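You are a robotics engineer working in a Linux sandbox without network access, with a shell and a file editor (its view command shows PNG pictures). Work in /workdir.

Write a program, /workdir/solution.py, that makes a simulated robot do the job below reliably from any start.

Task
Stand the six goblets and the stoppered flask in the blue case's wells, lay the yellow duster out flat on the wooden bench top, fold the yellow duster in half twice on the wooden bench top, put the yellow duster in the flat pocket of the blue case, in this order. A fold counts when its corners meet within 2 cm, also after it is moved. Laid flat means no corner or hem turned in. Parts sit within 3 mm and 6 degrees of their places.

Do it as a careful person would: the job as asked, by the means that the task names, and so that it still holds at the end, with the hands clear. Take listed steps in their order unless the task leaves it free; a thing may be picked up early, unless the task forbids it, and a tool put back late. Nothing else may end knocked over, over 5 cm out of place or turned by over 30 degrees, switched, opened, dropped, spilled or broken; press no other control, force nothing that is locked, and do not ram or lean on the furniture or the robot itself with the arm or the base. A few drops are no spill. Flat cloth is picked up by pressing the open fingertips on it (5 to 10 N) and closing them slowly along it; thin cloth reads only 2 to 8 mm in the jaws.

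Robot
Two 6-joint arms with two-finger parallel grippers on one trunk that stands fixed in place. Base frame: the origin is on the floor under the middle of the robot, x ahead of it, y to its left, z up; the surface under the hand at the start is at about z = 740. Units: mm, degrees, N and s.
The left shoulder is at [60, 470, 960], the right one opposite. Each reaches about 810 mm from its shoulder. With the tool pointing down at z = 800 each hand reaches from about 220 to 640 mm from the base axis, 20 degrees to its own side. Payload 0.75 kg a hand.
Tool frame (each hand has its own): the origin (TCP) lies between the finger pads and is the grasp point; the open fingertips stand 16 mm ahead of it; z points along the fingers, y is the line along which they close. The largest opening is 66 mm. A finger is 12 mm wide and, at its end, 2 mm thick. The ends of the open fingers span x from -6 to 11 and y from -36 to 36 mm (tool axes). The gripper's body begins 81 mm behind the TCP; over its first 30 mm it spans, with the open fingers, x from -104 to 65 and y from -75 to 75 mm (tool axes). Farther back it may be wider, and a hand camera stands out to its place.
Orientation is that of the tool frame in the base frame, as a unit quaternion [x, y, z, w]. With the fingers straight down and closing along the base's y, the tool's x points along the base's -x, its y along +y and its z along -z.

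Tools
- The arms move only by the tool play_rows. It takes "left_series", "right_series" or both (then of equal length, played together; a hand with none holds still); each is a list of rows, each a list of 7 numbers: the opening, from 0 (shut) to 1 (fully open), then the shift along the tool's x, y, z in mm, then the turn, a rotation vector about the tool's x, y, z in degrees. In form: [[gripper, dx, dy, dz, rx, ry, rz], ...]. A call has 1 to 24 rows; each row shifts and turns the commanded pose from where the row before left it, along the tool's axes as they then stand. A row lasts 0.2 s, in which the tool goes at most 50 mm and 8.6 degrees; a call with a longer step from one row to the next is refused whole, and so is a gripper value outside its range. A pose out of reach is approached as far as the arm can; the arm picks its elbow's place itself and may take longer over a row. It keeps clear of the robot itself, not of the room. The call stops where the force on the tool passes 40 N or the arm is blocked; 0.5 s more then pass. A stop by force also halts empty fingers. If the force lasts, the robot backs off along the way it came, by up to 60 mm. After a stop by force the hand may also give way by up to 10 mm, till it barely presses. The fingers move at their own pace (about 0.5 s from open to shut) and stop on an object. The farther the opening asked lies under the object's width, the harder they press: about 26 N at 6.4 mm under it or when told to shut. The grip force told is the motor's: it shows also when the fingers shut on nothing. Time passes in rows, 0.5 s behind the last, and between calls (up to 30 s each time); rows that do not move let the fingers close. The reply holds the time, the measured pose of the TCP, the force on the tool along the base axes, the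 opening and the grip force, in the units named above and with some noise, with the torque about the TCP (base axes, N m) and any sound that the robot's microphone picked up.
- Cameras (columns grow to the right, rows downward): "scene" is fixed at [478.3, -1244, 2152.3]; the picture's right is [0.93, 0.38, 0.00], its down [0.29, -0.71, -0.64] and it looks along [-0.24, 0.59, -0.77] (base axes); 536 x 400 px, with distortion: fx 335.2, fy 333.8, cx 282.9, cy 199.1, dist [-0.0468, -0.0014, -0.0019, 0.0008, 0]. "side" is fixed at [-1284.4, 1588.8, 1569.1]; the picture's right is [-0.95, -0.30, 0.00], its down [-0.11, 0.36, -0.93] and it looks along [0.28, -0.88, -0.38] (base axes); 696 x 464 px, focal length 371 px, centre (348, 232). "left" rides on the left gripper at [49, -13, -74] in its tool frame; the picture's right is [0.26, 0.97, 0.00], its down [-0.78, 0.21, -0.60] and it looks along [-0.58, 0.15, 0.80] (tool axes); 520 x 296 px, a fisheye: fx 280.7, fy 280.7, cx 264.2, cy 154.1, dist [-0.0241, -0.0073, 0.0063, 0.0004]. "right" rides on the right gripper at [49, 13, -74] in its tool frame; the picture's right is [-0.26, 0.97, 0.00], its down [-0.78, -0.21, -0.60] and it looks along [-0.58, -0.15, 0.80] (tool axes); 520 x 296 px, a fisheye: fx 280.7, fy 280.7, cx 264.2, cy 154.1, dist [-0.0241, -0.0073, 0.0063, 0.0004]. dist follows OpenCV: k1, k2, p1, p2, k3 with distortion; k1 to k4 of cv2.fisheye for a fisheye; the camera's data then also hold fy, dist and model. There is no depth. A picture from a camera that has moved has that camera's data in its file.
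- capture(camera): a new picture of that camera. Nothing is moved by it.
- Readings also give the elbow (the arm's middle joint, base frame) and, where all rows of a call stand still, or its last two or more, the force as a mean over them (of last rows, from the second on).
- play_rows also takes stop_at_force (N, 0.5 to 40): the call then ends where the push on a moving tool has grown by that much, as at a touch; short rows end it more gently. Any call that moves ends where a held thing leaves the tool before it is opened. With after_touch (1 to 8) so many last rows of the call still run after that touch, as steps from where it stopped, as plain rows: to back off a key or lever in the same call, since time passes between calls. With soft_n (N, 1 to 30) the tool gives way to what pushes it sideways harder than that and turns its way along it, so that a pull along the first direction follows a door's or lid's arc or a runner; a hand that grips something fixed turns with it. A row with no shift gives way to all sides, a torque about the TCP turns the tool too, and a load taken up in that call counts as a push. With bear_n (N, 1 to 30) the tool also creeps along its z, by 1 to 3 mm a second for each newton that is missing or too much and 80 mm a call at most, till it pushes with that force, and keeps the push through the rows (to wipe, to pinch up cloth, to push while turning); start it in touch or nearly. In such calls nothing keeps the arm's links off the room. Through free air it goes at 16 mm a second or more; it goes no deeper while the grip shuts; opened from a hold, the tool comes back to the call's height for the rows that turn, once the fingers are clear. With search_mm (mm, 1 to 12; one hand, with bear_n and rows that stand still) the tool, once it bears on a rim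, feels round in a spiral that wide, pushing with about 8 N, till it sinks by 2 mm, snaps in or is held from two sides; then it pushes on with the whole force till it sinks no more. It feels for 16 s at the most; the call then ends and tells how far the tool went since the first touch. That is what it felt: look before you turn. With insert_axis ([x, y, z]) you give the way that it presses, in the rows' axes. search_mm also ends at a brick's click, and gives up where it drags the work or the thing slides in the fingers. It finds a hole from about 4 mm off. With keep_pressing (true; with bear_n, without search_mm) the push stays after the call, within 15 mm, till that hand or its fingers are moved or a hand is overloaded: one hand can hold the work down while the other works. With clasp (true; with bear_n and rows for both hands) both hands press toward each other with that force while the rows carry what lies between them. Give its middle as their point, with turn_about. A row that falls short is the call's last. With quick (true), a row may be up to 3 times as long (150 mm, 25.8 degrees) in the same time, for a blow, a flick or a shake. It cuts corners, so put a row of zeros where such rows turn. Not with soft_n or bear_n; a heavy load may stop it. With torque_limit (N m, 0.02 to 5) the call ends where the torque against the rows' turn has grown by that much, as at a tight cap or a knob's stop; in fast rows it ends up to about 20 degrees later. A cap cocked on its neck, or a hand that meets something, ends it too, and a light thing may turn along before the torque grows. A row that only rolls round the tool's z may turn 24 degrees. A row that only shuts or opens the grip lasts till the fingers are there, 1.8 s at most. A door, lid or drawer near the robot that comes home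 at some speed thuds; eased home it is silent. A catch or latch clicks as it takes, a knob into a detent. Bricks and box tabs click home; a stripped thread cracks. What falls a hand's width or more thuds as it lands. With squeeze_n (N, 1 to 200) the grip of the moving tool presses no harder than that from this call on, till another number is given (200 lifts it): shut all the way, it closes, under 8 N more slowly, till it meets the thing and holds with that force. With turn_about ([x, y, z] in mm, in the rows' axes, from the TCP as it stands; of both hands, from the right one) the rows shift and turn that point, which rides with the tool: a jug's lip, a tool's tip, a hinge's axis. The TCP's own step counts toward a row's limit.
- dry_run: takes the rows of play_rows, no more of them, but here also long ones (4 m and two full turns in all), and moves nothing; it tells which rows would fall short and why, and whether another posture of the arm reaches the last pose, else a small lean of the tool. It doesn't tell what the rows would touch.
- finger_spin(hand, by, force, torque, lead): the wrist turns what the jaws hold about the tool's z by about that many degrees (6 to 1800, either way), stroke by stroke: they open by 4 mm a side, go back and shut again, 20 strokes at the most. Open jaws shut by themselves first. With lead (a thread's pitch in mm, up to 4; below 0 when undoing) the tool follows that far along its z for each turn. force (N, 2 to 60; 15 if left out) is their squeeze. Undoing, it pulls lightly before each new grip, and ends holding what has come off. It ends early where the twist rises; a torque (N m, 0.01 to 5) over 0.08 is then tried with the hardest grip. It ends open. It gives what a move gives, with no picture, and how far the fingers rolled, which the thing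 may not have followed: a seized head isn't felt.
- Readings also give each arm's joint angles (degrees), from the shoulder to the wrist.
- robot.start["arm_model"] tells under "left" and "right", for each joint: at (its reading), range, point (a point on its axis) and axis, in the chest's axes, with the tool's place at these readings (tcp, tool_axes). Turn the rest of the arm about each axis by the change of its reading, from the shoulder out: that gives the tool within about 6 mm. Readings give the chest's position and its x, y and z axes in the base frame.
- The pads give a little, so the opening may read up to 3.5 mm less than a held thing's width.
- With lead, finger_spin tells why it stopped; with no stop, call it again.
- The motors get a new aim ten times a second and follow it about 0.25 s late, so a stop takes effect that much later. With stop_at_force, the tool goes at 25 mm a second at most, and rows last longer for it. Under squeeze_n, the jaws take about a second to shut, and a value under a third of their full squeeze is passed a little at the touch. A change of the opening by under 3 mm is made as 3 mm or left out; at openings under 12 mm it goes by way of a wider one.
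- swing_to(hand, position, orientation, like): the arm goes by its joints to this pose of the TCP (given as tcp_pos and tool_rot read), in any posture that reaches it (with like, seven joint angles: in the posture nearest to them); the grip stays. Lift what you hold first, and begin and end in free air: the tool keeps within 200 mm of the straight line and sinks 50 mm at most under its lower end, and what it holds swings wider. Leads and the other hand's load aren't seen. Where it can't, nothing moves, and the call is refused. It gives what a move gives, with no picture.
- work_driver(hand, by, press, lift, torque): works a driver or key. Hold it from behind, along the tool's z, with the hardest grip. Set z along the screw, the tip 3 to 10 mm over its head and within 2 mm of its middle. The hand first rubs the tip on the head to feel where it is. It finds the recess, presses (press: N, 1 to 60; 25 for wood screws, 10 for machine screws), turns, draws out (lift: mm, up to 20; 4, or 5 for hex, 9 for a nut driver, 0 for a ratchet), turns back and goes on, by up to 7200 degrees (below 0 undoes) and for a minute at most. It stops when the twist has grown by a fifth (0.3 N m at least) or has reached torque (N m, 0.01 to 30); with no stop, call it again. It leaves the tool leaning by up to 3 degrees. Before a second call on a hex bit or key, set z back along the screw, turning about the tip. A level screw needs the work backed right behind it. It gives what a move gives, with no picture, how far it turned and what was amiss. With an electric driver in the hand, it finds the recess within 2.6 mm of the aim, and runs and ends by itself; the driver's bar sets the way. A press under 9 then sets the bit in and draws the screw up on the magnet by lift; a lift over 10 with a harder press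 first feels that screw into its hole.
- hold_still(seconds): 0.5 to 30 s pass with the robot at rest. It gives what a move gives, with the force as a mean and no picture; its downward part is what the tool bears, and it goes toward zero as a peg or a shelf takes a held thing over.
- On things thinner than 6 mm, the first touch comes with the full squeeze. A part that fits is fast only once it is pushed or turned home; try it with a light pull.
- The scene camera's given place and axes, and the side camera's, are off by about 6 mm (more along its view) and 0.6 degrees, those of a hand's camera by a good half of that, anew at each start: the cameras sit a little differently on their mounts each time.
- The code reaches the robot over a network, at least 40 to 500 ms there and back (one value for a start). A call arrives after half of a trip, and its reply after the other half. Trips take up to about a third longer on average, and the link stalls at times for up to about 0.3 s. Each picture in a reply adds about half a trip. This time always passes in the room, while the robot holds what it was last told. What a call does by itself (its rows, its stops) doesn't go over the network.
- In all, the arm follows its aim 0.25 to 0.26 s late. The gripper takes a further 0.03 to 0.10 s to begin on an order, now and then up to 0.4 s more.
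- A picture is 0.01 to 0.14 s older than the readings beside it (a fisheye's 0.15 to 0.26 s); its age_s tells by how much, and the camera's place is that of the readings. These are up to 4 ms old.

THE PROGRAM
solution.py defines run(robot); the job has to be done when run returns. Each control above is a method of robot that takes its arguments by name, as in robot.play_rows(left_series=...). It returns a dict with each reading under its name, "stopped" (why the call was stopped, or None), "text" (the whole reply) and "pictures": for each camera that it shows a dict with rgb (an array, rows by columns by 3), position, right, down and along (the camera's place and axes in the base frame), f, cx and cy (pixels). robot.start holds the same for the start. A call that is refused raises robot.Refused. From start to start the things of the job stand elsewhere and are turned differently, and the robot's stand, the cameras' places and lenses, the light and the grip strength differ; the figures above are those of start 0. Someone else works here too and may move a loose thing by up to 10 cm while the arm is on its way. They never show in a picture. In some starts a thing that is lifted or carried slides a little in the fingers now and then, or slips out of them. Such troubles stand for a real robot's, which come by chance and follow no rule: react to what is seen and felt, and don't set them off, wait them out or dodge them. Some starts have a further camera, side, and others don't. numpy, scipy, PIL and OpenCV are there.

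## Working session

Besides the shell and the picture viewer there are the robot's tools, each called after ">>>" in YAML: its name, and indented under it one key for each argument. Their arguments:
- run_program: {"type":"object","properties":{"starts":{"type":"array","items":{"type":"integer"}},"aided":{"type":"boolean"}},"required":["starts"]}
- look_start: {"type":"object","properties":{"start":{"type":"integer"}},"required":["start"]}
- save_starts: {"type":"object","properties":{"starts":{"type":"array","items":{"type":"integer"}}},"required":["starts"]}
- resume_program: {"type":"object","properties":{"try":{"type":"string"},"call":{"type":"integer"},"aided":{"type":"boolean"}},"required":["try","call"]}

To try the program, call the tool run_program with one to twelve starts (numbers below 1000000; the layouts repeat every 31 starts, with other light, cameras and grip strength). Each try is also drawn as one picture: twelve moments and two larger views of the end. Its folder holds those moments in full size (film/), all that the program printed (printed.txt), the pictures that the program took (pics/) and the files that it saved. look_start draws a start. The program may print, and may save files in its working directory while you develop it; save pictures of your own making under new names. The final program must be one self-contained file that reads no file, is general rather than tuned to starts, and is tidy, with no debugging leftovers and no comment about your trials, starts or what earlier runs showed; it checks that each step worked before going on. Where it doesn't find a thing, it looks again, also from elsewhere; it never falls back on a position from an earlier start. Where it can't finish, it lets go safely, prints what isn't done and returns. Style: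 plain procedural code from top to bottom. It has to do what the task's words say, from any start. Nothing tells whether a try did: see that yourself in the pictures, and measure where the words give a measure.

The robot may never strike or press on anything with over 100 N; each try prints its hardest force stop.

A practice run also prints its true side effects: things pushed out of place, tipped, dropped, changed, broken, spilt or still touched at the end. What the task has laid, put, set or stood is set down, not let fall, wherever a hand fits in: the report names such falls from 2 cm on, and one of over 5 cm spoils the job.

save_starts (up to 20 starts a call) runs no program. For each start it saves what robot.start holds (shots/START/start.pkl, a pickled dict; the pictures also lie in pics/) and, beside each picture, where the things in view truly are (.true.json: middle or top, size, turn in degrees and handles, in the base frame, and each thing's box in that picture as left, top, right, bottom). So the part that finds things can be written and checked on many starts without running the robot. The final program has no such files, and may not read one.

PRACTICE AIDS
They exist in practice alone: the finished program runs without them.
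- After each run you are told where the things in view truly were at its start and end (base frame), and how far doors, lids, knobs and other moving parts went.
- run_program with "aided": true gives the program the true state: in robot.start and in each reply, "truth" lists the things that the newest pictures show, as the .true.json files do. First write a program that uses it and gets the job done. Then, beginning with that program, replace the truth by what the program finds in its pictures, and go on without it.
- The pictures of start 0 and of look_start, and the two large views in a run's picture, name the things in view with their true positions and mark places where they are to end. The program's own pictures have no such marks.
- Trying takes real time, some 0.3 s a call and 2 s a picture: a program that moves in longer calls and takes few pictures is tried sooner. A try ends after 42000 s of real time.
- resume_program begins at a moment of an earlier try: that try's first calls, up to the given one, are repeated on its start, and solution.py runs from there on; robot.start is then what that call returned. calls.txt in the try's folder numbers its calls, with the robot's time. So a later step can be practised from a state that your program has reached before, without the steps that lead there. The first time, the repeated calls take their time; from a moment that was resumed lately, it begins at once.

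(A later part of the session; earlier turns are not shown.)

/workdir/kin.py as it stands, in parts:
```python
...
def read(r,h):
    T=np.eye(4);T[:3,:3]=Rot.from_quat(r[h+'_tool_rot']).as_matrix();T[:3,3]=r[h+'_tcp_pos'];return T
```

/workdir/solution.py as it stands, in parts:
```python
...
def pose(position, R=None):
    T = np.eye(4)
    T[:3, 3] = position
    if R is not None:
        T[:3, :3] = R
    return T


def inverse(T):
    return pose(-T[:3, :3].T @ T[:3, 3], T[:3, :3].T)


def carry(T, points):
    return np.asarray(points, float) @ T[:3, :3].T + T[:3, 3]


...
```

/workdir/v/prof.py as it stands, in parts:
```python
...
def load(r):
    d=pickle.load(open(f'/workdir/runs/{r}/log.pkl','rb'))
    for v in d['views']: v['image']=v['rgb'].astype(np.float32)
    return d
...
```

```bash
cd /workdir && cat src/d_cloth_see.py src/i_run.py src/t_cloth.py src/t_lib.py build.sh
```

```text
# ---------------------------------------------------------------- seeing the duster

MAP_ORIGIN = np.array([130.0, -260.0])
MAP_SHAPE = (690, 1060)
HEM = np.arange(-140, 141, 10.0)         # places along the two hems that meet in the hanging duster's lowest corner
LEVELS = np.arange(10, 91, 10.0)         # heights over that corner


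def yellowness(view):
    """Over 1 where a pixel shows the duster, about 0 on the bench."""
    r, g, b = np.moveaxis(cv2.GaussianBlur(view["image"], (0, 0), 0.7) + 6, -1, 0)
    hue = np.log(g / b) - 0.9 * np.log(r / g)
    wood = (np.abs(hue - 0.08) < 0.17) & (r > 1.1 * g) & (g > 1.1 * b) & (g > 60) & (r < 255)
    base, redness = (np.median(hue[wood]), np.median((r / g)[wood])) if wood.sum() > 500 else (0.06, 1.22)
    unclipped = np.where(r > 255, np.maximum(r, np.minimum(g, 240) * redness), r)
    score = (np.log(g / b) - 0.9 * np.log(unclipped / g) - base) / 0.2
    score = np.maximum(score, np.where(b < 0.96 * g, (g - 238) / 15, 0))
    return np.where((r > 0.95 * g) & (g > 35), np.minimum(score, 2), 0).astype(np.float32)


def yellowness_on_bench(view):
    """As yellowness, but also where glare makes the duster pale."""
    r, g, b = np.moveaxis(cv2.GaussianBlur(view["image"], (0, 0), 0.7), -1, 0)
    pale = np.clip(1 + (1.035 - r / (g + 1)) / 0.05, 0, 2) * (g > 200) * (r > 0.95 * g) * (b < 0.9 * g)
    return np.maximum(yellowness(view), pale).astype(np.float32)


def map_points(cells):
    return np.asarray(cells, float) + MAP_ORIGIN


def bench_map(view, z=BENCH + 1, slant=1.5):
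    """The picture's yellowness on a 1 mm map of the level z; nan where it does not show."""
    x, y = MAP_ORIGIN
    grid = level_grid(x, x + MAP_SHAPE[0], y, y + MAP_SHAPE[1], z, 1.0)
    pixels = project(view, grid)
    score = np.where(ARM[view["hand"]]["fingers"], np.nan, yellowness_on_bench(view))
    flat = sample(score, pixels, np.nan)
    eye = view["T"][:3, 3]
    flat[np.hypot(grid[..., 0] - eye[0], grid[..., 1] - eye[1]) > slant * (eye[2] - z)] = np.nan
    return flat


def largest_patch(mask):
    """The largest joined part of a mask, with its holes filled."""
    contours, _ = cv2.findContours(mask.astype(np.uint8), cv2.RETR_EXTERNAL, cv2.CHAIN_APPROX_NONE)
    patch = np.zeros(mask.shape, np.uint8)
    if contours:
        cv2.drawContours(patch, [max(contours, key=cv2.contourArea)], -1, 1, -1)
    return patch > 0


def outline_of(patch):
    """Points 1 mm apart round a patch of the map, anticlockwise."""
    contour = max(cv2.findContours(patch.astype(np.uint8), cv2.RETR_EXTERNAL, cv2.CHAIN_APPROX_NONE)[0], key=len)
    points = gaussian_filter1d(map_points(contour[:, 0, ::-1]), 1.0, axis=0, mode="wrap")
    if np.sum(points[:, 0] * np.roll(points[:, 1], -1) - points[:, 1] * np.roll(points[:, 0], -1)) < 0:
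        points = points[::-1]
    points = np.vstack([points, points[:1]])
    run = np.r_[0, np.cumsum(np.linalg.norm(np.diff(points, axis=0), axis=1))]
    return np.stack([np.interp(np.arange(0, run[-1], 1.0), run, column) for column in points.T], 1)


def cross2(a, b):
    return a[..., 0] * b[..., 1] - a[..., 1] * b[..., 0]


def fit_line(points):
    """A point on the line through points, and its direction."""
    return points.mean(0), np.linalg.svd(points - points.mean(0), full_matrices=False)[2][0]


def shape_from(flat):
    """The duster as a map shows it, or None."""
    patch = largest_patch(cv2.morphologyEx((np.nan_to_num(flat) > 1).astype(np.uint8), cv2.MORPH_OPEN, disk(1)))
    if patch.sum() < 1500:
        return None
    outline = outline_of(patch)
    cells = np.rint(outline - MAP_ORIGIN).astype(int)
    doubtful = grown(np.isnan(flat) & ~patch, 3)[cells[:, 0], cells[:, 1]]
    return dict(patch=patch, outline=outline, doubtful=doubtful, area=float(patch.sum()),
                middle=map_points(np.argwhere(patch).mean(0)))


def depth_in(shape, spot):
    """How far inside the duster's outline a spot lies."""
    return cv2.pointPolygonTest(shape["outline"].astype(np.float32), (float(spot[0]), float(spot[1])), True)


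def frame_of(shape):
    """The four-sided figure that fits the duster's outline: its corners, anticlockwise from the near right."""
    points = shape["outline"][~shape["doubtful"] & (shape["outline"][:, 0] > BENCH_EDGE + 6)]
    corners = cv2.boxPoints(cv2.minAreaRect(shape["outline"].astype(np.float32))).astype(float)
    corners = corners[np.argsort([(heading(c - corners.mean(0)) + 180) % 360 for c in corners])]
    for reach in (22, 10, 5):
        lines = []
        for a, b in zip(corners, np.roll(corners, -1, 0)):
            along = (points - a) @ (b - a) / length(b - a) ** 2
            near = points[(along > 0.1) & (along < 0.9) & (np.abs(cross2(unit(b - a), points - a)) < reach)]
            lines.append(fit_line(near) if len(near) > 0.3 * length(b - a) else (a, unit(b - a)))
        corners = np.array([p + u * cross2(q - p, v) / cross2(u, v) for (p, u), (q, v) in zip(lines[-1:] + lines, lines)])
    return corners


def box_round(spot, size):
    """Points along the sides of a square."""
    steps = np.linspace(-size / 2, size / 2, 7)
    return np.array([(x, y) for x in steps for y in steps if size / 2 in (abs(x), abs(y))]) + np.asarray(spot)[:2]


def overhead(points, twist):
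    """The pose from which the left camera shows most of these places of the bench, as much from above as it can."""
    arm, points = ARM["left"], np.c_[points, np.full(len(points), BENCH)]
    free = cv2.distanceTransform(np.pad(~arm["fingers"], 1).astype(np.uint8), cv2.DIST_L2, 3)[1:-1, 1:-1]
    middle, plans = (points.min(0) + points.max(0)) / 2, []
    for distance, slant, lean, swing in product(range(280, 581, 60), (24, 34, 44), (0, 10, 20, 30), range(-twist, twist + 1, 45)):
        R = aimed(bearing("left", middle), lean) @ turn(2, swing) @ turn(1, slant)
        sight = R @ turn(2, -15) @ turn(1, -slant) @ UP
        T = pose(middle - distance * sight - R @ arm["mount"][:3, 3], R)
        shown = np.minimum(sample(free, project(arm["lens"], points, T @ arm["mount"])), 8).mean() / 8
        plans.append((distance / 60 + lean / 6 + abs(swing) / 90 - 100 * shown, T))
    for _, T in sorted(plans, key=lambda plan: plan[0]):
        if (reachable("left", T) and length((T[:3, 3] - shoulder("left"))[:2]) > 215
                and clearance("left", T, FULL) > 30 and hands_apart("left", T) > 60):
            return T
    raise Trouble("the left camera cannot be brought over the duster")


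def glance(points, twist=135):
    """A map from one picture of these places."""
    go("left", overhead(points, twist), grip=FULL, rest=2)
    return bench_map(snap("left"))


def survey(points):
    """Map the duster, which is expected within these places; from one picture if that can show all of its outline."""
    maps = []
    for count in range(4):
        maps.append(glance(points))
        maps.sort(key=lambda flat: -np.sum(flat > 1))
        flat, shape = maps[0], shape_from(maps[0])
        for other in maps[1:] if shape is not None and shape["doubtful"].sum() > 5 else ():
            flat = np.where(np.isnan(flat), other, flat)
            shape = shape_from(flat)
        if shape is None or shape["doubtful"].sum() < 6:
            break
        hidden = shape["outline"][shape["doubtful"]]
        if count == 0:
            points = shape["outline"] + (25 + 25 * shape["doubtful"][:, None]) * unit(shape["outline"] - shape["middle"])
            points = points[::20]
        else:
            points = box_round(hidden[np.argsort(np.linalg.norm(hidden - hidden[0], axis=1))[len(hidden) // 3]], 220)
    dev_shape(shape, flat)  #DEV
    return shape


def hanging_outline(view, top):
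    """The outline of the duster hanging from `top`: the camera's place, a ray for each point, and which of them are hidden."""
    fingers = ARM[view["hand"]]["fingers"]
    axis = project(view, top - np.arange(60, 420, 20)[:, None] * UP)
    near = cv2.polylines(np.zeros(fingers.shape, np.uint8), [axis.astype(np.int32)], False, 1, 290) > 0
    cloth = largest_patch((yellowness(view) > 0.9) & near & ~fingers)
    if cloth.sum() < 300:
        return None
    pixels = max(cv2.findContours(cloth.astype(np.uint8), cv2.RETR_EXTERNAL, cv2.CHAIN_APPROX_NONE)[0], key=len)[:, 0]
    hidden = grown(np.pad(fingers | ~near, 1, constant_values=True), 4)[pixels[:, 1] + 1, pixels[:, 0] + 1]
    return view["T"][:3, 3], rays(view, gaussian_filter1d(pixels.astype(float), 1.0, axis=0, mode="wrap")), hidden


def low_points(eye, sights, hidden):
    """Where such an outline points down: the camera's place, the ray there, and one along either side."""
    inward = unit(np.roll(sights, 10, 0) - sights) + unit(np.roll(sights, -10, 0) - sights)
    pointed = inward[:, 2] * np.linalg.norm(inward, axis=1)
    lows = np.flatnonzero((pointed == maximum_filter1d(pointed, 25, mode="wrap")) & (pointed > 0.25) & ~hidden)
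    return [np.array([eye, *sights[np.array([k, k - 26, k + 26]) % len(sights)]]) for k in lows[np.argsort(sights[lows, 2])][:4]]


def meeting_point(lows):
    squares = [np.eye(3) - np.outer(low[1], low[1]) for low in lows]
    return np.linalg.solve(sum(squares), sum(square @ low[0] for square, low in zip(squares, lows)))


def hems_at(lows):
    """The directions of the two hems that meet in a corner, from its outline in several pictures."""
    fits = []
    for swaps in product((0, 1), repeat=len(lows) - 1):
        hems, misfit = [], 0
        for side in (0, 1):
            edges = [(low[1], low[2 + (side ^ swap)]) for low, swap in zip(lows, (0, *swaps))]
            _, sizes, axes = np.linalg.svd([unit(np.cross(*edge)) for edge in edges])
            hems.append(axes[2] * np.sign(axes[2] @ sum(b - a for a, b in edges)))
            misfit += sizes[2]
        fits.append((misfit + 0.15 * abs(hems[0] @ hems[1]), hems))
    return min(fits, key=lambda fit: fit[0])[1]


def lowest_corner(hand, top, height, drop):
    """Look from five sides at the duster hanging from `top`: its lowest corner, at least `drop` lower, the hems there
    and its outlines."""
    aim, outlines, seen, corners = np.r_[top[:2], height + 30], [], [], []
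    for swing in (30, 10, -10, -30, -50):
        poses = [viewing_pose(hand, aim - lower * UP, bearing(hand, top) + SIDE[hand] * swing, tilt, 280)
                 for lower in (0, 30, 60, 120) for tilt in sorted(range(24, 79, 3), key=lambda t: abs(t - 54))]
        go(hand, first_reachable(hand, poses), grip=FULL, rest=3)
        outlines.append(hanging_outline(snap(hand), top))
        seen.append(low_points(*outlines[-1]) if outlines[-1] else [])
        if seen[-1]:
            eye, ray = seen[-1][0][:2]
            aim[2] = np.clip(eye[2] + ray[2] * length((top - eye)[:2]), height - 70, height + 70) + 30
    for i, j in combinations(range(5), 2):
        for pair in product(seen[i], seen[j]) if j - i > 1 else ():
            spot = meeting_point(pair)
            misses = [[length(np.cross(spot - low[0], low[1])) for low in lows] for lows in seen]
            agreeing = [lows[int(np.argmin(miss))] for lows, miss in zip(seen, misses) if min(miss, default=9) < 3.5]
            if len(agreeing) > 2 and length((spot - top)[:2]) < 140 and top[2] - spot[2] > drop:
                corners.append((meeting_point(agreeing), agreeing))
    if not corners:
        return None
    tip, agreeing = min(corners, key=lambda corner: corner[0][2] - 6 * len(corner[1]))
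    hems = hems_at(agreeing); c = dev_now(); k = None if c is None else np.linalg.norm(c - tip, axis=1).argmin()  #DEV
    dev_print("lowest", hand, tip.round(), "views", len(agreeing), "hang", round(top[2] - tip[2]), "angle", round(np.degrees(np.arccos(hems[0] @ hems[1]))), "" if c is None else ("c%d" % k, "err", (tip - c[k]).round(), "others", (np.sort(c[:, 2]) - tip[2]).round()))  #DEV
    return tip, hems_at(agreeing), [outline for outline in outlines if outline]


def upright(sights, eye, tip):
    """Where rays meet the upright plane through `tip` that faces the eye: how far to the right of it, and above."""
    ahead = unit((tip - eye) * [1, 1, 0])
    points = eye - tip + sights * ((tip - eye) @ ahead / (sights @ ahead))[..., None]
    return points @ np.cross(ahead, UP), points[..., 2]


def widths_of(eye, sights, hidden, tip):
    """Where an outline ends to the left and right at each level over the tip; nan where that does not show."""
    (u, z), ends = upright(sights, eye, tip), np.full((2, len(LEVELS)), np.nan)
    for column, level in enumerate(LEVELS):
        at = np.flatnonzero((np.abs(z - level) < 1.2) & (np.abs(u) < 40 + level))
        if len(at):
            at = at[np.argsort(u[at])[[0, -1]]]
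            ends[:, column] = np.where(hidden[at], np.nan, u[at])
    return ends


def cone_hems(shapes, tip, axis):
    """The hems of a duster that hangs as a cone. A shape is a shift of the tip, and the heading of each piece of hem."""
    fan = np.sign(HEM) * (np.pi / 4 - np.arctan(1 - np.abs(HEM) / DUSTER))
    trail = np.cumsum(np.diff(fan, prepend=fan[0]) * np.exp(1j * shapes[..., 3:]), -1)
    trail -= trail[..., len(HEM) // 2, None]
    sides = unit(np.stack([trail.real, trail.imag, 0 * trail.real], -1) - unit(axis))
    return tip + axis + 12 * shapes[..., None, :3] + np.hypot(DUSTER, DUSTER - np.abs(HEM))[:, None] * sides


def fit_cone(outlines, tip, top):
    """The courses of the hems beside the lowest corner that fit the outlines best, for a duster held by a corner."""
    axis, widths = DUSTER * np.sqrt(2) * unit(top - tip), [widths_of(*outline, tip) for outline in outlines]
    chance, rows = np.random.default_rng(0), np.arange(24)
    shapes = np.radians(15 * rows)[:, None] * np.r_[0, 0, 0, np.ones(len(HEM))]
    for size in np.geomspace(0.5, 0.08, 60):
        noise = size * chance.normal(size=(len(rows), 30, len(HEM) + 4)) * (np.arange(30) > 0)[:, None]
        bends = np.cumsum(gaussian_filter1d(2 * noise[..., 4:] * (chance.random(noise[..., 4:].shape) < 0.15), 1.5), -1)
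        bends += 0.4 * noise[..., 3:4] - np.take_along_axis(bends, chance.integers(7, len(HEM) - 7, (len(rows), 30, 1)), -1)
        trials = shapes[:, None] + np.concatenate([0.4 * noise[..., :3], bends], -1)
        hems, costs = cone_hems(trials, tip, axis), 6 * (np.diff(trials[..., 3:]) ** 2).sum(-1) + 6 * (trials[..., :3] ** 2).sum(-1)
        for (eye, _, _), ends in zip(outlines, widths):
            (u, z), (top_u, top_z) = upright(hems[..., None, :] - eye, eye, tip), upright(tip + axis - eye, eye, tip)
            across, short = u + (top_u - u) * (LEVELS - z) / (top_z - z), 2 * np.maximum(z - LEVELS, 0)
            beyond = np.nan_to_num([ends[0] - (across + short).min(-2), (across - short).max(-2) - ends[1]])
            beyond *= np.where(beyond < 0, np.interp(LEVELS, (60, 90), (1, 0.3)), 1)     # outer turns of the cone may show there
            costs += np.log1p((beyond / 5) ** 2).sum((0, -1))
        shapes, misfits = trials[rows, costs.argmin(1)], costs.min(1)
    dev_print("cone", np.sort(misfits)[:6].round())  #DEV
    return cone_hems(shapes[[k for k in np.argsort(misfits)[:6] if misfits[k] < misfits.min() + 8]], tip, axis)


def backing(point, outlines, tip):
    """In how many of the outlines a point lies."""
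    return sum(cdist([upright(point - eye, eye, tip)], np.stack(upright(sights, eye, tip), 1)).min() < 4.5 for eye, sights, _ in outlines)


# ---------------------------------------------------------------- the job

def get_ready(robot):
    """Let each arm learn its errors from the case, with the other one out of its way."""
    wake_up(robot)
    for hand in ("right", "left"):
        park(OTHER[hand])
        calibrate(hand)
    park("left")


def let_go_safely():
    """Set down whatever is still held, and take both hands clear."""
    if ARM["right"]["grip"] == 0 and holding():
        anchor("right")
        move("right", raised("right", tool("right"), BENCH + 5 - tip_of("right")[2]), speed=8, stop_at_force=14)
        set_grip("right", 46)
    put_duster_down()


def run(robot):
    undone = ["the goblets and the stoppered flask are not all in their wells", "the duster is not folded and in the pocket"]
    try:
        get_ready(robot)
        stand_set()
        undone.pop(0)
        see_to_duster()
        print("The job is done.")
    except Trouble as trouble:
        print("Stopped, because %s. Not done: %s." % (trouble, "; ".join(undone)))
        dev_print("STOPPED", trouble)  #DEV
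    try:
        let_go_safely()
    except Trouble as trouble:
        print("The hands are not both clear: %s." % trouble)
        dev_print("NOT CLEAR", trouble)  #DEV

def main(robot):
    dev_begin(robot)
    DEV["budget"] = 3
    park("right")
    see_to_duster()
    dev_print("CLOTH DONE")


def dev_begin(robot):
    if not dev_resume(robot):
        wake_up(robot)
        park("left"); calibrate("right"); park("right"); calibrate("left")
        anchor("left"); dev_mark("cal")
#!/bin/bash
# build.sh TESTFILE [MARK.pkl ...] : development build (the mark that fits robot.start is used)
cd /workdir; cat src/[a-s]_*.py src/z_dev.py src/t_lib.py src/$1.py > solution.py; shift
if [ -n "$1" ]; then echo "RESUME = []" >> solution.py; fi
for m in "$@"; do echo "RESUME.append('$(base64 -w0 $m)')" >> solution.py; python3 -c "import pickle;print('$m call',pickle.load(open('$m','rb'))[0])"; done
python3 -c "import solution"
```

```bash
cd /workdir && cat src/z_dev.py; grep -h "clamp tip" runs/*/printed.txt | awk '{print}' | cut -c1-90 | tail -30
```

```text
# ---------------------------------------------------------------- development harness
import pickle, time, traceback
DEV = dict(views=[], calls=[], lines=[], n=0)
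RESUME = None
np.set_printoptions(linewidth=200, suppress=True, precision=1)


class Spy:
    def __init__(self, robot):
        self._r, self.start, self.Refused = robot, robot.start, robot.Refused
        DEV["truth"] = robot.start.get("truth"); DEV["clock"] = robot.start.get("clock")

    def __getattr__(self, name):
        def call(**k):
            r = getattr(self._r, name)(**k)
            DEV["n"] += 1
            if "left_torque" in r: self._last = {a: np.array(b) for a, b in r.items() if "torque" in a}
            DEV["truth"] = r.get("truth")
            for t in dev_truth("blue presentation case"): WORLD.setdefault("true_case", np.r_[t["centre"][:2], 0])
            DEV["clock"] = r.get("clock", DEV.get("clock"))
            DEV["calls"].append((DEV["n"], name, {a: b for a, b in k.items() if "series" not in a}, r["text"], r.get("truth")))
            return r
        return call


def dev_print(*a):
    DEV["lines"].append("[%d %.0fs] " % (DEV["n"], DEV.get("clock") or 0) + " ".join(str(x) for x in a))


def dev_view(view):
    view["id"] = len(DEV["views"]); view["call"] = DEV["n"]; view["truth"] = DEV.get("truth")
    view["tools"] = {h: tool(h) for h in ARM}; view["mount"] = mount(view["hand"]); view["case"] = WORLD.get("case")
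    DEV["views"].append(view)


def dev_truth(name):
    return [t for t in DEV.get("truth") or [] if t["name"] == name]


def dev_map():
    """truth frame -> program frame"""
    return WORLD["board"] @ pose(-WORLD["true_case"])


def dev_cloth():
    t = dev_truth("yellow duster")
    if not t:
        dev_scene(); t = dev_truth("yellow duster")
    if not t:
        return None
    return carry(dev_map(), t[0]["own_corners"])


def dev_report(tag):
    t = dev_truth("yellow duster")
    if t:
        c = dev_cloth()
        dev_print(tag, "open", t[0]["lies_open"], "top", t[0]["top_z"], "corners", c.round().tolist(),
                  "sides", [round(length(c[i] - c[(i + 1) % 4])) for i in range(4)] + [round(length(c[i] - c[i + 2])) for i in range(2)], {k: v for k, v in t[0].items() if k not in ("name", "centre", "corners", "top_z", "own_corners", "lies_open", "box")})


def dev_now(tag=None):
    dev_scene()
    if tag: dev_report(tag)
    return dev_cloth()


def dev_mark(name):
    take_readings(WORLD["robot"].play_rows(left_series=still_rows("left", 1)))
    dev_print("MARK", name, "call", DEV["n"])
    pickle.dump((DEV["n"], ARM, {k: v for k, v in WORLD.items() if k not in ("robot", "views")}), open("mark_%s.pkl" % name, "wb"))


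def dev_resume(robot):
    if not RESUME:
        return False
    import base64
    marks = [pickle.loads(base64.b64decode(m)) for m in RESUME]
    def off(m):
        if "left_tcp_pos" not in robot.start: return 0
        return sum(length(chain(h, m[1][h]["q"])[0][:3, 3] - robot.start[h + "_tcp_pos"]) for h in ARM)
    DEV["n"], arm, world = min(marks, key=off)
    for h in ARM: ARM[h].update(arm[h])
    WORLD.update(world); WORLD["robot"] = robot; WORLD.setdefault("board", WORLD["case"]); WORLD.setdefault("misses", []); WORLD.setdefault("seated", []); WORLD.setdefault("in vain", []); WORLD.setdefault("excess", dict(left=0.0, right=0.0))
    if "left_tcp_pos" in robot.start:
        take_readings(robot.start)
        for h in ARM:
            if np.abs(ARM[h]["q"] - arm[h]["q"]).max() > 0.5: ARM[h].update(anchored=False, command=chain(h, ARM[h]["q"])[0], grip=0.0 if ARM[h]["width"] < 10 else FULL); anchor(h)
    if "lens" not in ARM["left"]: v = snap("left"); ARM["left"]["lens"] = {k: v[k] for k in ("f", "fy", "cx", "cy", "dist")}; DEV["views"].clear()
    return True


def dev_scene():
    WORLD["robot"].capture(camera="scene")


def dev_save():
    for v in DEV["views"]:
        for k in [k for k, x in v.items() if k != "rgb" and isinstance(x, np.ndarray) and x.size > 20000]:
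            del v[k]
    pickle.dump(dict(views=DEV["views"], calls=DEV["calls"], arm=ARM, world={k: v for k, v in WORLD.items() if k != "robot"},
                     extra=DEV.get("extra"), shown=DEV.get("shown")), open("log.pkl", "wb"))
    open("log.txt", "w").write("\n".join(DEV["lines"]) + "\n")


JOB = run


def run(robot):
    t = time.time()
    try:
        main(Spy(robot))
    except Exception:
        dev_print(" | ".join(l.strip() for l in traceback.format_exc().splitlines() if "File" in l or ":" in l[:25])[-330:]); print(traceback.format_exc()[-80:])
    dev_print("real time", round(time.time() - t))
    dev_save()


def dev_draw(shape, flat, views, truth=None, centre=None):
    c = np.rint(centre if centre is not None else (shape["middle"] if shape else np.array([450, 250])))
    G = level_grid(c[0] - 200, c[0] + 200, c[1] - 200, c[1] + 200, BENCH + 1, 1.0)[::-1, ::-1]
    im = np.zeros((400, 400, 3), np.float32); done = np.zeros((400, 400), bool)
    for v in views:
        v.setdefault("image", v["rgb"].astype(np.float32))
        px = project(v, G); ok = sample((~ARM[v["hand"]]["fingers"]).astype(np.float32), px) > 0.99
        im[ok & ~done] = sample(v["image"], px)[ok & ~done]; done |= ok
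    im = im.astype(np.uint8).copy()
    P = lambda p: (int(round(c[1] + 199 - p[1])), int(round(c[0] + 199 - p[0])))
    if shape:
        for p, d in zip(shape["outline"][::3], shape["doubtful"][::3]): cv2.circle(im, P(p), 0, (255, 0, 0) if d else (0, 0, 255), -1)
    if truth is not None:
        for i, p in enumerate(truth):
            cv2.circle(im, P(p), 4, (0, 160, 0) if p[2] < 745 else (255, 0, 0), 1); cv2.putText(im, str(i), (P(p)[0] + 4, P(p)[1] - 4), 0, 0.4, (0, 110, 0), 1)
    return im


def dev_shape(shape, flat, tag="map", centre=None):
    views = [v for v in DEV["views"][DEV.get("mapped", 0):] if not v.get("board") and v["width"] > 60 and v["T"][2, 3] > 950][-5:] if tag == "map" else DEV["views"][-1:]
    DEV["mapped"] = len(DEV["views"])
    t = dev_truth("yellow duster")
    v = DEV["views"][-1]; v["tag"] = tag; v["group"] = [w["id"] for w in views]
    DEV.setdefault("shown", {})[v["id"]] = dev_draw(shape, flat, views, dev_cloth() if t and "true_case" in WORLD else None, centre)
    dev_print(tag, "view", v["id"], "n", len(views), "area", shape and shape["area"], "open", t and t[0]["lies_open"])


def dev_press(T, aim):
    arm = ARM["right"]
    dev_print("press", gap(tool("right"), T).round(1), "F", arm["force"], arm["width"])


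def dev_folded(tag, shape, frame=None):
    if shape is None: return dev_print(tag, "no shape")
    frame = frame_of(shape) if frame is None else frame
    c = dev_cloth(); t = dev_truth("yellow duster")[0] if c is not None else None
    text = ""
    if c is not None:
        d = {(i, j): length(c[i] - c[j]) for i in range(4) for j in range(i)}
        text = "open %.2f corners %s" % (t["lies_open"], c.round().astype(int).tolist())
        text += " APART %s" % sorted(round(v) for v in d.values() if v < 100)
    dev_print(tag, "area", round(shape["area"]), "sides", sides_of(frame).round().astype(int).tolist(), "dents", dents_of(shape, frame).round().astype(int).tolist(), text)


def dev_hems(hand, inward, reaches):
    c = dev_cloth() if dev_truth("yellow duster") else None
    text = ""
    if c is not None:
        f = toward(heading(inward) + 90 * SIDE[hand])[:2]; d = c[:, :2] - tip_of(hand)[:2]
        own = np.argsort(d @ inward)[:2]; text = "true %s along %s" % (np.sort(d[own] @ f).round(1), (d[own] @ inward)[np.argsort(d[own] @ f)].round())
    dev_print("hems", hand, "view", len(DEV["views"]) - 1, np.round(reaches, 1), text, "tilt", round(stance(tool(hand))[4]))


def dev_budget():
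    DEV["mishaps"] = DEV.get("mishaps", 0) + 1
    if DEV["mishaps"] > DEV.get("budget", 99): raise SystemError("dev budget")
```

```bash
cd /workdir && cat src/a_core.py
```

```text
from itertools import combinations, product

import cv2
import numpy as np
from scipy.ndimage import gaussian_filter1d, maximum_filter1d
from scipy.spatial.distance import cdist
from scipy.spatial.transform import Rotation

# Lengths are in mm and angles in degrees. Heights count from the bench top = BENCH.
BENCH, BOARD, POCKET, INSERT, RIM = 740.0, 752.0, 756.0, 778.5, 782.0
BENCH_EDGE = 232.0               # x of the bench's near edge
SIDE = {"left": 1, "right": -1}
OTHER = {"left": "right", "right": "left"}
FULL = 66.0                      # largest opening
TIP = 16.0                       # fingertips ahead of the TCP
UP = np.array([0.0, 0.0, 1.0])

ARM = {"left": {}, "right": {}}  # what is known of each arm
WORLD = {}                       # the robot, the case's pose, the things found


class Trouble(Exception):
    """A step has not worked."""


# ---------------------------------------------------------------- poses

def turn(axis, angle):
    """Rotation about the x (0), y (1) or z (2) axis."""
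    c, s = np.cos(np.radians(angle)), np.sin(np.radians(angle))
    i, j = (axis + 1) % 3, (axis + 2) % 3
    R = np.eye(3)
    R[i, i], R[j, j], R[i, j], R[j, i] = c, c, -s, s
    return R


def spin(vector):
    return cv2.Rodrigues(np.radians(np.asarray(vector, float)))[0]


def spin_of(R):
    return Rotation.from_matrix(R).as_rotvec(degrees=True)


def pose(position, R=None):
    T = np.eye(4)
    T[:3, 3] = position
    if R is not None:
        T[:3, :3] = R
    return T


def inverse(T):
    return pose(-T[:3, :3].T @ T[:3, 3], T[:3, :3].T)


def carry(T, points):
    return np.asarray(points, float) @ T[:3, :3].T + T[:3, 3]


def shifted(T, shift):
    return pose(T[:3, 3] + shift, T[:3, :3])


def nudged(T, x):
    """T shifted by x[:3] and turned about its own origin by x[3:], in world axes."""
    return pose(T[:3, 3] + x[:3], spin(x[3:6]) @ T[:3, :3])


def gap(A, B):
    """The nudge that takes B to A."""
    return np.r_[A[:3, 3] - B[:3, 3], spin_of(A[:3, :3] @ B[:3, :3].T)]


def unit(v):
    v = np.asarray(v, float)
    return v / (np.linalg.norm(v, axis=-1, keepdims=True) + 1e-12)


def length(v):
    return float(np.linalg.norm(v))


def heading(v):
    return float(np.degrees(np.arctan2(v[1], v[0])))


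def toward(angle):
    return turn(2, angle)[:, 0]


def wrapped(angle):
    return (angle + 180.0) % 360.0 - 180.0


def aimed(yaw, tilt=0.0):
    """Fingers down, tilted forward by tilt; the camera looks toward yaw."""
    return turn(2, yaw) @ turn(1, 180.0 - tilt)


# ---------------------------------------------------------------- arm model

LINKS = np.array([[0, 0, 0], [60, 0, 299.85], [0, 0, 300], [0, 0, 0], [0, 0, 0], [0, 0, 199.8]])
JOINT_AXES = (2, 1, 1, 2, 1, 2)
JOINT_LOW = np.array([-170, -95, 32, -165, -98, -168])
JOINT_HIGH = np.array([170, 68, 172, 165, 121, 168])
USUAL = np.array([0, 0, 0, 0, 90, 0])                # a wrist that points the fingers down
STIFFNESS = np.array([50, 270, 250, 80, 45, 12])     # of the joints, N m per radian
# Unknown errors of an arm: base (6), joint zeros (6), sag (4), camera mount (6), and their spread.
ERROR_SPREAD = np.array([7, 7, 4, .5, .5, .5, 1.2, 1, 1, 2.5, 2.5, 2.5, .06, .15, .5, .5,
                         2, 2, 2, .35, .35, .35])


def shoulder(hand):
    return np.array([60.0, 470.0 * SIDE[hand], 960.0])


def bearing(hand, point):
    return heading(np.asarray(point)[:2] - shoulder(hand)[:2])


def chain(hand, q):
    """Tool pose, joint places and joint axes at joint angles q."""
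    p, R, places, axes = shoulder(hand), np.eye(3), [], []
    for k, link, angle in zip(JOINT_AXES, LINKS, q):
        sign = -SIDE[hand] if k == 2 else 1
        places.append(p)
        axes.append(sign * R[:, k])
        R = R @ turn(k, sign * angle)
        p = p + R @ link
    return pose(p, R), np.array(places), np.array(axes)


def joints_for(hand, T, near):
    """Joint angles for pose T, elbow up and nearest to `near`; None beyond the arm's length."""
    s = -SIDE[hand]
    w = T[:3, 3] - LINKS[5, 2] * T[:3, 2] - shoulder(hand)
    upper, fore, d = length(LINKS[1]), LINKS[2, 2], length(w)
    if not 60 < d < upper + fore:
        return None
    crank = np.degrees(np.arctan2(LINKS[1, 0], LINKS[1, 2]))
    bend = np.degrees(np.arccos((d * d - upper ** 2 - fore ** 2) / (2 * upper * fore)))
    rise = np.degrees(np.arccos((d * d + upper ** 2 - fore ** 2) / (2 * upper * d)))
    q1 = np.degrees(np.arctan2(np.hypot(w[0], w[1]), w[2])) - rise - crank
    q2 = bend + crank
    M = (turn(2, heading(w)) @ turn(1, q1 + q2)).T @ T[:3, :3]
    pitch = np.degrees(np.arccos(np.clip(M[2, 2], -1, 1)))
    a, c = heading(M[:2, 2]), heading([-M[2, 0], M[2, 1]])
    both = [np.array([s * heading(w), q1, q2, s * wrapped(a + f), p, s * wrapped(c + f)])
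            for f, p in ((0, pitch), (180, -pitch))]
    return min(both, key=lambda q: abs(q[3] - near[3]) + abs(q[4] - near[4]))


def gravity_load(hand, q):
    """Rough torque of the arm's own weight on each joint, N m."""
    T, places, axes = chain(hand, q)
    masses = (((places[1] + places[2]) / 2, 0.8, 2), ((places[2] + places[4]) / 2, 0.9, 4),
              (places[4] + 70 * T[:3, 2], 0.9, 6))
    load = np.zeros(6)
    for centre, kg, n in masses:
        arm = centre - places[:n]
        load[:n] += 0.00981 * kg * (axes[:n, 1] * arm[:, 0] - axes[:n, 0] * arm[:, 1])
    return load


def joint_errors(hand, q, errors):
    return errors[6:12] + np.r_[0, errors[12:16], 0] * gravity_load(hand, q)


def base_error(hand, errors):
    R = spin(errors[3:6])
    return pose(shoulder(hand) + errors[:3] - R @ shoulder(hand), R)


def true_tool(hand, q):
    errors = ARM[hand]["errors"]
    return base_error(hand, errors) @ chain(hand, q + joint_errors(hand, q, errors))[0]


def true_joints(hand, T, near):
    """Motor angles that truly bring the tool to T; None if it is out of the arm's range."""
    errors = ARM[hand]["errors"]
    real = joints_for(hand, inverse(base_error(hand, errors)) @ T, near)
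    if real is None:
        return None
    q = real - joint_errors(hand, real - errors[6:12], errors)
    return q if np.all((q > JOINT_LOW) & (q < JOINT_HIGH)) else None


def reachable(hand, T):
    """Whether the arm reaches T with its wrist bent the usual way."""
    q = true_joints(hand, T, USUAL)
    return q is not None and q[4] > 12 and abs(q[3]) < 125


def first_reachable(hand, poses):
    return next((T for T in poses if reachable(hand, T)), None)


def raised(hand, T, height):
    """T lifted by `height`, and leaning away from the shoulder as far as the reach needs."""
    axis = toward(bearing(hand, T[:3, 3]) - 90)
    for lean in range(0, 90, 2):
        higher = nudged(T, np.r_[0, 0, height, lean * axis])
        if reachable(hand, higher):
            return higher
    return T


def mount(hand):
    """The camera's pose in the tool frame."""
    return nudged(ARM[hand]["mount"], ARM[hand]["errors"][16:])


def tool(hand):
    return true_tool(hand, ARM[hand]["q"])


def camera_model(hand, q):
    """The camera's pose at q, and how it changes with each of the arm's errors."""
    errors = ARM[hand]["errors"]
    B = base_error(hand, errors)
    T, places, axes = chain(hand, q + joint_errors(hand, q, errors))
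    T, places, axes = B @ T, carry(B, places), axes @ B[:3, :3].T
    C = T @ mount(hand)
    J = np.zeros((6, 22))
    J[:3, :3] = np.eye(3)
    J[:, 3:6] = np.vstack([np.radians(np.cross(np.eye(3), C[:3, 3] - shoulder(hand))).T, np.eye(3)])
    J[:, 6:12] = np.vstack([np.radians(np.cross(axes, C[:3, 3] - places)).T, axes.T])
    J[:, 12:16] = J[:, 7:11] * gravity_load(hand, q)[1:5]
    J[:3, 16:19] = J[3:, 19:] = T[:3, :3]
    return C, J


def fit_errors(hand):
    """Fit the arm's errors to all camera poses measured so far."""
    arm = ARM[hand]
    for _ in range(3 if len(arm["sightings"]) < 8 else 1):
        H, b = arm["prior"].copy(), arm["prior"] @ (arm["prior_mean"] - arm["errors"])
        for q, seen, weight in arm["sightings"]:
            C, J = camera_model(hand, q)
            miss = gap(seen, C)
            trust = 1.0 if len(arm["sightings"]) < 6 else 1 / (1 + miss @ weight @ miss / 30)
            H += trust * J.T @ weight @ J
            b += trust * J.T @ weight @ miss
        arm["doubt"] = np.linalg.inv(H)
        arm["errors"] = arm["errors"] + arm["doubt"] @ b


# ---------------------------------------------------------------- moving

def read_pose(reply, hand):
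    return pose(reply[hand + "_tcp_pos"], Rotation.from_quat(reply[hand + "_tool_rot"]).as_matrix())


def take_readings(reply):
    for hand, arm in ARM.items():
        told = np.array(reply[hand + "_joint angles"])[[0, 1, 3, 4, 5, 6]]
        q = joints_for(hand, read_pose(reply, hand), told)
        arm["q"] = q if q is not None and np.abs(q - told).max() < 1.0 else told
        arm["width"] = reply[hand + "_grip_width"]
        arm["torque"] = np.array(reply[hand + "_torque"])  #DEV
        arm["force"] = np.array(reply.get(hand + "_mean force", reply[hand + "_contact_force"]))
    return reply


def wake_up(robot):
    WORLD.clear()
    WORLD.update({"robot": robot, "misses": [], "seated": [], "in vain": [], "excess": dict(left=0.0, right=0.0)})
    take_readings(robot.start)
    for hand, arm in ARM.items():
        s = SIDE[hand]
        arm.update(errors=np.zeros(22), prior_mean=np.zeros(22), prior=np.diag(ERROR_SPREAD ** -2.0),
                   doubt=np.diag(ERROR_SPREAD ** 2), sightings=[], grip=FULL, anchored=False,
                   command=read_pose(robot.start, hand),
                   lag=np.array([[0.15, -0.02, -0.15, 0.15, 0.15, 0.15],
                                 [-0.15, -0.22, -1.0, -0.15, -0.15, -0.15]]))
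        arm["mount"] = inverse(arm["command"]) @ told_camera(robot.start["pictures"][hand])


def lag_scale(hand, q):
    """The shoulder's friction grows with its load."""
    return np.array([1, max(gravity_load(hand, q)[1], 2.0), 1, 1, 1, 1])


def rows_between(A, B, grip):
    step = inverse(A) @ B
    rotation = spin_of(step[:3, :3])
    n = int(max(1, np.ceil(length(step[:3, 3]) / 49), np.ceil(length(rotation) / 8.5)))
    part = spin(rotation / n)
    shifts = [np.linalg.matrix_power(part.T, k) @ step[:3, 3] / n for k in range(n)]
    return [[grip / FULL, *map(float, s), *map(float, rotation / n)] for s in shifts]


def still_rows(hand, n):
    return [[ARM[hand]["grip"] / FULL, 0, 0, 0, 0, 0, 0] for _ in range(n)]


def line(A, B, speed=30.0, n=None):
    """Poses from A (left out) to B, at most `speed` mm apart."""
    d = gap(B, A)
    n = n or int(max(1, np.ceil(length(d[:3]) / speed), np.ceil(length(d[3:]) / min(7.0, speed / 3))))
    return [nudged(A, d * k / n) for k in range(1, n + 1)]


def joint_path(hand, poses, q=None):
    """Motor angles along a path of true poses; None if the arm cannot follow it."""
    q, path = ARM[hand]["q"] if q is None else q, []
    for T in poses:
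        new = true_joints(hand, T, q)
        if new is None or np.abs(new - q).max() > 60:
            return None
        q = new
        path.append(q)
    return path


def commands_for(hand, path):
    """Commanded poses that lead the joints along a path, each ahead by its friction."""
    arm = ARM[hand]
    at = arm["q"].copy()
    aim = joints_for(hand, arm["command"], at)
    aim = at.copy() if aim is None else aim
    commands, travel = [], np.zeros(6)
    for q in path:
        step = q - at
        moves = np.abs(step) > 0.06
        lag = np.where(step > 0, arm["lag"][0], arm["lag"][1]) * lag_scale(hand, q)
        aim = np.where(moves, q + lag, aim)
        travel = np.where(moves, np.where(step * travel > 0, travel, 0) + step, travel)
        at = np.where(moves, q, at)
        commands.append(chain(hand, aim)[0])
    return commands, aim, travel


def play(series, **options):
    """Play rows for one or both hands. Returns the reason if they were cut short."""
    count = len(next(iter(series.values())))
    for first in range(0, count, 24):
        parts = {hand + "_series": rows[first:first + 24] for hand, rows in series.items()}
        try:
            reply = take_readings(WORLD["robot"].play_rows(**parts, **options))
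        except WORLD["robot"].Refused as refusal:
            for hand in series:
                ARM[hand].update(command=chain(hand, ARM[hand]["q"])[0], anchored=False)
            raise Trouble("a move was refused (%s)" % refusal) from refusal
        why = reply["stopped"] or ("out of reach" if "out of reach" in reply["text"] else None)
        if why or "bear_n" in options:
            for hand in series:
                ARM[hand].update(command=chain(hand, ARM[hand]["q"])[0], anchored=False)
        if why:
            dev_print("stopped:", why)  #DEV
            return why
    return None


def follow(paths, rest=0, grips=None, **options):
    """Lead one or both hands along paths of motor angles of equal length."""
    plans = {hand: commands_for(hand, path) for hand, path in paths.items()}
    series = {hand: [] for hand in paths}
    for k in range(len(next(iter(paths.values())))):
        for hand in paths if grips is not None else ():
            ARM[hand]["grip"] = float(grips[k])
        steps = {hand: rows_between(ARM[hand]["command"], plans[hand][0][k], ARM[hand]["grip"])
                 for hand in paths}
        most = max(len(rows) for rows in steps.values())
        for hand, rows in steps.items():
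            series[hand] += rows + still_rows(hand, most - len(rows))
            ARM[hand]["command"] = plans[hand][0][k]
    why = play({hand: rows + still_rows(hand, rest) for hand, rows in series.items()}, **options)
    for hand, (_, aim, travel) in plans.items():
        arm = ARM[hand]
        if arm["anchored"] and not options:
            seen = (aim - arm["q"]) / lag_scale(hand, arm["q"])
            for k, moved in enumerate((travel > 1.5, travel < -1.5)):
                arm["lag"][k] += 0.2 * moved * np.clip(seen - arm["lag"][k], -0.3, 0.3)
    return why


def trace(hand, poses, **options):
    path = joint_path(hand, poses)
    if path is None:
        raise Trouble("a move of the %s hand is out of its reach" % hand)
    return follow({hand: path}, **options)


def move(hand, T, speed=30.0, grip=None, **options):
    """Move the tool in a straight line to the true pose T."""
    if grip is not None:
        ARM[hand]["grip"] = float(grip)
    return trace(hand, line(tool(hand), T, speed), **options)


def anchor(hand):
    """In free air: make the commanded pose known again after a call that changed it."""
    arm = ARM[hand]
    if arm["anchored"]:
        return
    T = chain(hand, arm["q"] + arm["lag"].mean(0) * lag_scale(hand, arm["q"]))[0]
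    q = arm["q"]
    try:
        take_readings(WORLD["robot"].swing_to(
            hand=hand, position=T[:3, 3].tolist(), orientation=Rotation.from_matrix(T[:3, :3]).as_quat().tolist(),
            like=[float(a) for a in (q[0], q[1], 0, q[2], q[3], q[4], q[5])]))
    except WORLD["robot"].Refused as refusal:
        dev_print("anchor refused", refusal)  #DEV
        return
    arm.update(command=T, anchored=True)


def joint_line(hand, goal, q=None):
    q = ARM[hand]["q"] if q is None else q
    n = int(max(1, np.ceil(np.max(np.abs(goal - q) / [4, 4, 5, 7, 7, 7]))))
    return [q + (goal - q) * k / n for k in range(1, n + 1)]


def go(hand, T, grip=None, **options):
    """Move through free air to T: straight if the arm can, else by its joints."""
    anchor(hand)
    if grip is not None:
        ARM[hand]["grip"] = float(grip)
    goal = None if T is None else true_joints(hand, T, USUAL)
    if goal is None:
        raise Trouble("a pose of the %s hand is out of its reach" % hand)
    path = joint_path(hand, line(tool(hand), T, 38.0))
    if path is None or np.abs(path[-1] - goal).max() > 1:
        path = joint_line(hand, goal)
    return follow({hand: path}, **options)


def set_grip(hand, width, **options):
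    ARM[hand]["grip"] = float(width)
    return play({hand: still_rows(hand, 2)}, **options)
```

```bash
cd /workdir && cat > v/twist.py <<'EOF'
import sys, pickle, re, glob, numpy as np
sys.path.insert(0,'/workdir')
from solution import *
for d in sorted(sum([glob.glob('/workdir/runs/%s*'%r) for r in sys.argv[1:]],[])):
    try: L=pickle.load(open(d+'/log.pkl','rb'))
    except Exception as e: continue
    W=L['world']
    if 'true_case' not in W: continue
    M=W['board']@pose(-W['true_case'])
    lines=open(d+'/log.txt').read().splitlines()
    for i,l in enumerate(lines):
        m=re.match(r'\[(\d+) .*?\] hung .*corners (\[\[.*?\]\])',l)
        if not m: continue
        n=int(m.group(1)); c=np.array(eval(m.group(2)))
        vs=[v for v in L['views'] if v['call']<n and v['hand']=='left' and v['tools']['right'][2,3]>1250 and v['truth']]
        vs=[v for v in vs if any(t['name']=='yellow duster' for t in v['truth'])]
        if not vs: continue
        v=vs[-1]; t=[t for t in v['truth'] if t['name']=='yellow duster'][0]
        k=carry(inverse(v['tools']['right']),carry(M,t['own_corners']))
        A=int(np.linalg.norm(k,axis=1).argmin())
        nb=[(A+1)%4,(A+3)%4]
        B=max(nb,key=lambda j:c[j,2])
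        nxt=[x for x in lines[i+1:i+12] if 'map view' in x or 'lack' in x]
        print(d.split('/')[-1],n,'A',A,'B',B,'B in tool',k[B].round(),'D',k[sum(nb)-B].round(),'z',c[[A,B,(A+2)%4,sum(nb)-B],2],'|',' '.join(x.split('] ')[1] for x in nxt[:2]))
EOF
python3 v/twist.py 079 078 077 076 075 071 061
```

```text
061_start13 102 A 1 B 2 B in tool [243.  37.  85.] D [177.  21. 107.] z [1078. 1075.  883. 1063.] | map view 24 n 2 area 32561.0 open 0.4
061_start13 183 A 3 B 0 B in tool [207.  44.  73.] D [252. -40.  59.] z [1084. 1034.  867.  821.] | map view 37 n 2 area 65662.0 open 0.86 lack 62 at [-165.  107.]
061_start3 102 A 2 B 3 B in tool [229.  20. -25.] D [238.  38.  32.] z [1092. 1040.  887.  892.] | map view 25 n 2 area 56947.0 open 0.73 lack 75 at [-157.  118.]
061_start3 237 A 0 B 1 B in tool [265. -10.  14.] D [231.  24.   7.] z [1089. 1050.  867. 1017.] | map view 45 n 2 area 31868.0 open 0.42
071_start3 417 A 3 B 0 B in tool [241.  -8.  90.] D [202.  42.  59.] z [1081. 1068.  837.  871.] | map view 19 n 2 area 70507.0 open 0.9
075_start1 272 A 0 B 3 B in tool [226.  12.  -8.] D [182. -47.  66.] z [1065. 1058.  843.  867.] | map view 77 n 2 area 66331.0 open 0.83 lack 30 at [ 134. -144.]
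075_start20 273 A 1 B 2 B in tool [245.   7.  -7.] D [201. -61.  45.] z [1067. 1091.  825.  859.] | map view 76 n 2 area 72705.0 open 0.95 lack 20 at [136. -97.]
075_start20 464 A 0 B 3 B in tool [233. -18.  74.] D [213.  16.  -8.] z [1067. 1061.  844.  862.] | map view 106 n 2 area 68361.0 open 0.87 lack 30 at [ 148. -129.]
075_start22 305 A 0 B 1 B in tool [234.   4.  94.] D [222.  32. -31.] z [1076. 1042.  860.  837.] | map view 90 n 2 area 55448.0 open 0.73 lack 56 at [144. 134.]
079_start10 467 A 2 B 3 B in tool [220. -19.  14.] D [202. -33.  68.] z [1076. 1065.  852. 1059.] | map view 127 n 1 area 29288.0 open 0.39
079_start10 545 A 2 B 1 B in tool [211. -39.  43.] D [194.  65.  16.] z [1059. 1052.  844. 1043.] | map view 139 n 1 area 37273.0 open 0.49
079_start13 365 A 0 B 1 B in tool [209. -44.  21.] D [215.  39.   9.] z [1080. 1093.  831.  825.] | map view 93 n 2 area 74419.0 open 0.96 lack 16 at [-132.  146.]
079_start13 603 A 0 B 1 B in tool [253. -18.  10.] D [230. -32.   9.] z [1089. 1075.  860. 1072.] | map view 125 n 2 area 32887.0 open 0.44
079_start13 685 A 2 B 3 B in tool [219.  45. -17.] D [208. -25. -48.] z [1081. 1088.  851. 1080.] | map view 138 n 2 area 33474.0 open 0.47
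079_start14 363 A 1 B 0 B in tool [204.  12. -20.] D [241. -22.  10.] z [1077. 1092.  834. 1085.] | map view 96 n 2 area 36096.0 open 0.47
079_start14 443 A 1 B 0 B in tool [235.  13.  -1.] D [203.  13.  32.] z [1090. 1072.  844. 1068.] | map view 109 n 2 area 39158.0 open 0.49
079_start14 578 A 3 B 0 B in tool [200. -74.  22.] D [229. -53.  46.] z [1059. 1065.  839.  821.] | map view 133 n 2 area 68601.0 open 0.9 lack 30 at [-141. -137.]
079_start19 343 A 0 B 1 B in tool [ 110. -196.   -4.] D [  93. -229.    7.] z [1071. 1075.  851. 1070.] | map view 95 n 1 area 41995.0 open 0.55
079_start19 421 A 0 B 1 B in tool [198. -11.  44.] D [236. -20.  37.] z [1082. 1075.  850. 1069.] | map view 107 n 1 area 43076.0 open 0.55
079_start19 499 A 2 B 1 B in tool [230. -21.   6.] D [205.  59.  -2.] z [1054. 1087.  843.  874.] | map view 119 n 1 area 58201.0 open 0.71 lack 68 at [ 126. -151.]
079_start2 296 A 0 B 1 B in tool [209.  -6. -25.] D [219.  38.  68.] z [1067. 1087.  847.  863.] | map view 86 n 2 area 56556.0 open 0.71 lack 54 at [ -39. -141.]
079_start2 634 A 0 B 3 B in tool [221.  60.  61.] D [194. -36.  26.] z [1100. 1062.  866. 1058.] | map view 141 n 1 area 29319.0 open 0.37
079_start2 767 A 2 B 3 B in tool [144.  65. -16.] D [161.  41.  64.] z [1088. 1093.  832.  837.] | map view 174 n 2 area 70326.0 open 0.9 lack 35 at [-129.  148.]
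079_start24 524 A 1 B 0 B in tool [243.  23.  27.] D [209. -15.   0.] z [1072. 1080.  830. 1073.] | map view 129 n 2 area 35155.0 open 0.47
079_start24 608 A 3 B 0 B in tool [207. -12.  -9.] D [228.  44.  55.] z [1081. 1073.  832. 1017.] | map view 143 n 3 area 28395.0 open 0.37
079_start4 306 A 2 B 1 B in tool [ 146. -201.   57.] D [  39. -229.   42.] z [1080. 1070.  843. 1067.] | map view 87 n 1 area 28456.0 open 0.37
079_start4 506 A 2 B 3 B in tool [228.  36.  91.] D [201.  24.  61.] z [1078. 1062.  861. 1041.] | map view 140 n 1 area 27061.0 open 0.37
079_start4 767 A 0 B 3 B in tool [174. -11. -19.] D [193.  41.  -9.] z [1070. 1086.  858. 1069.] | map view 187 n 2 area 41024.0 open 0.56
```

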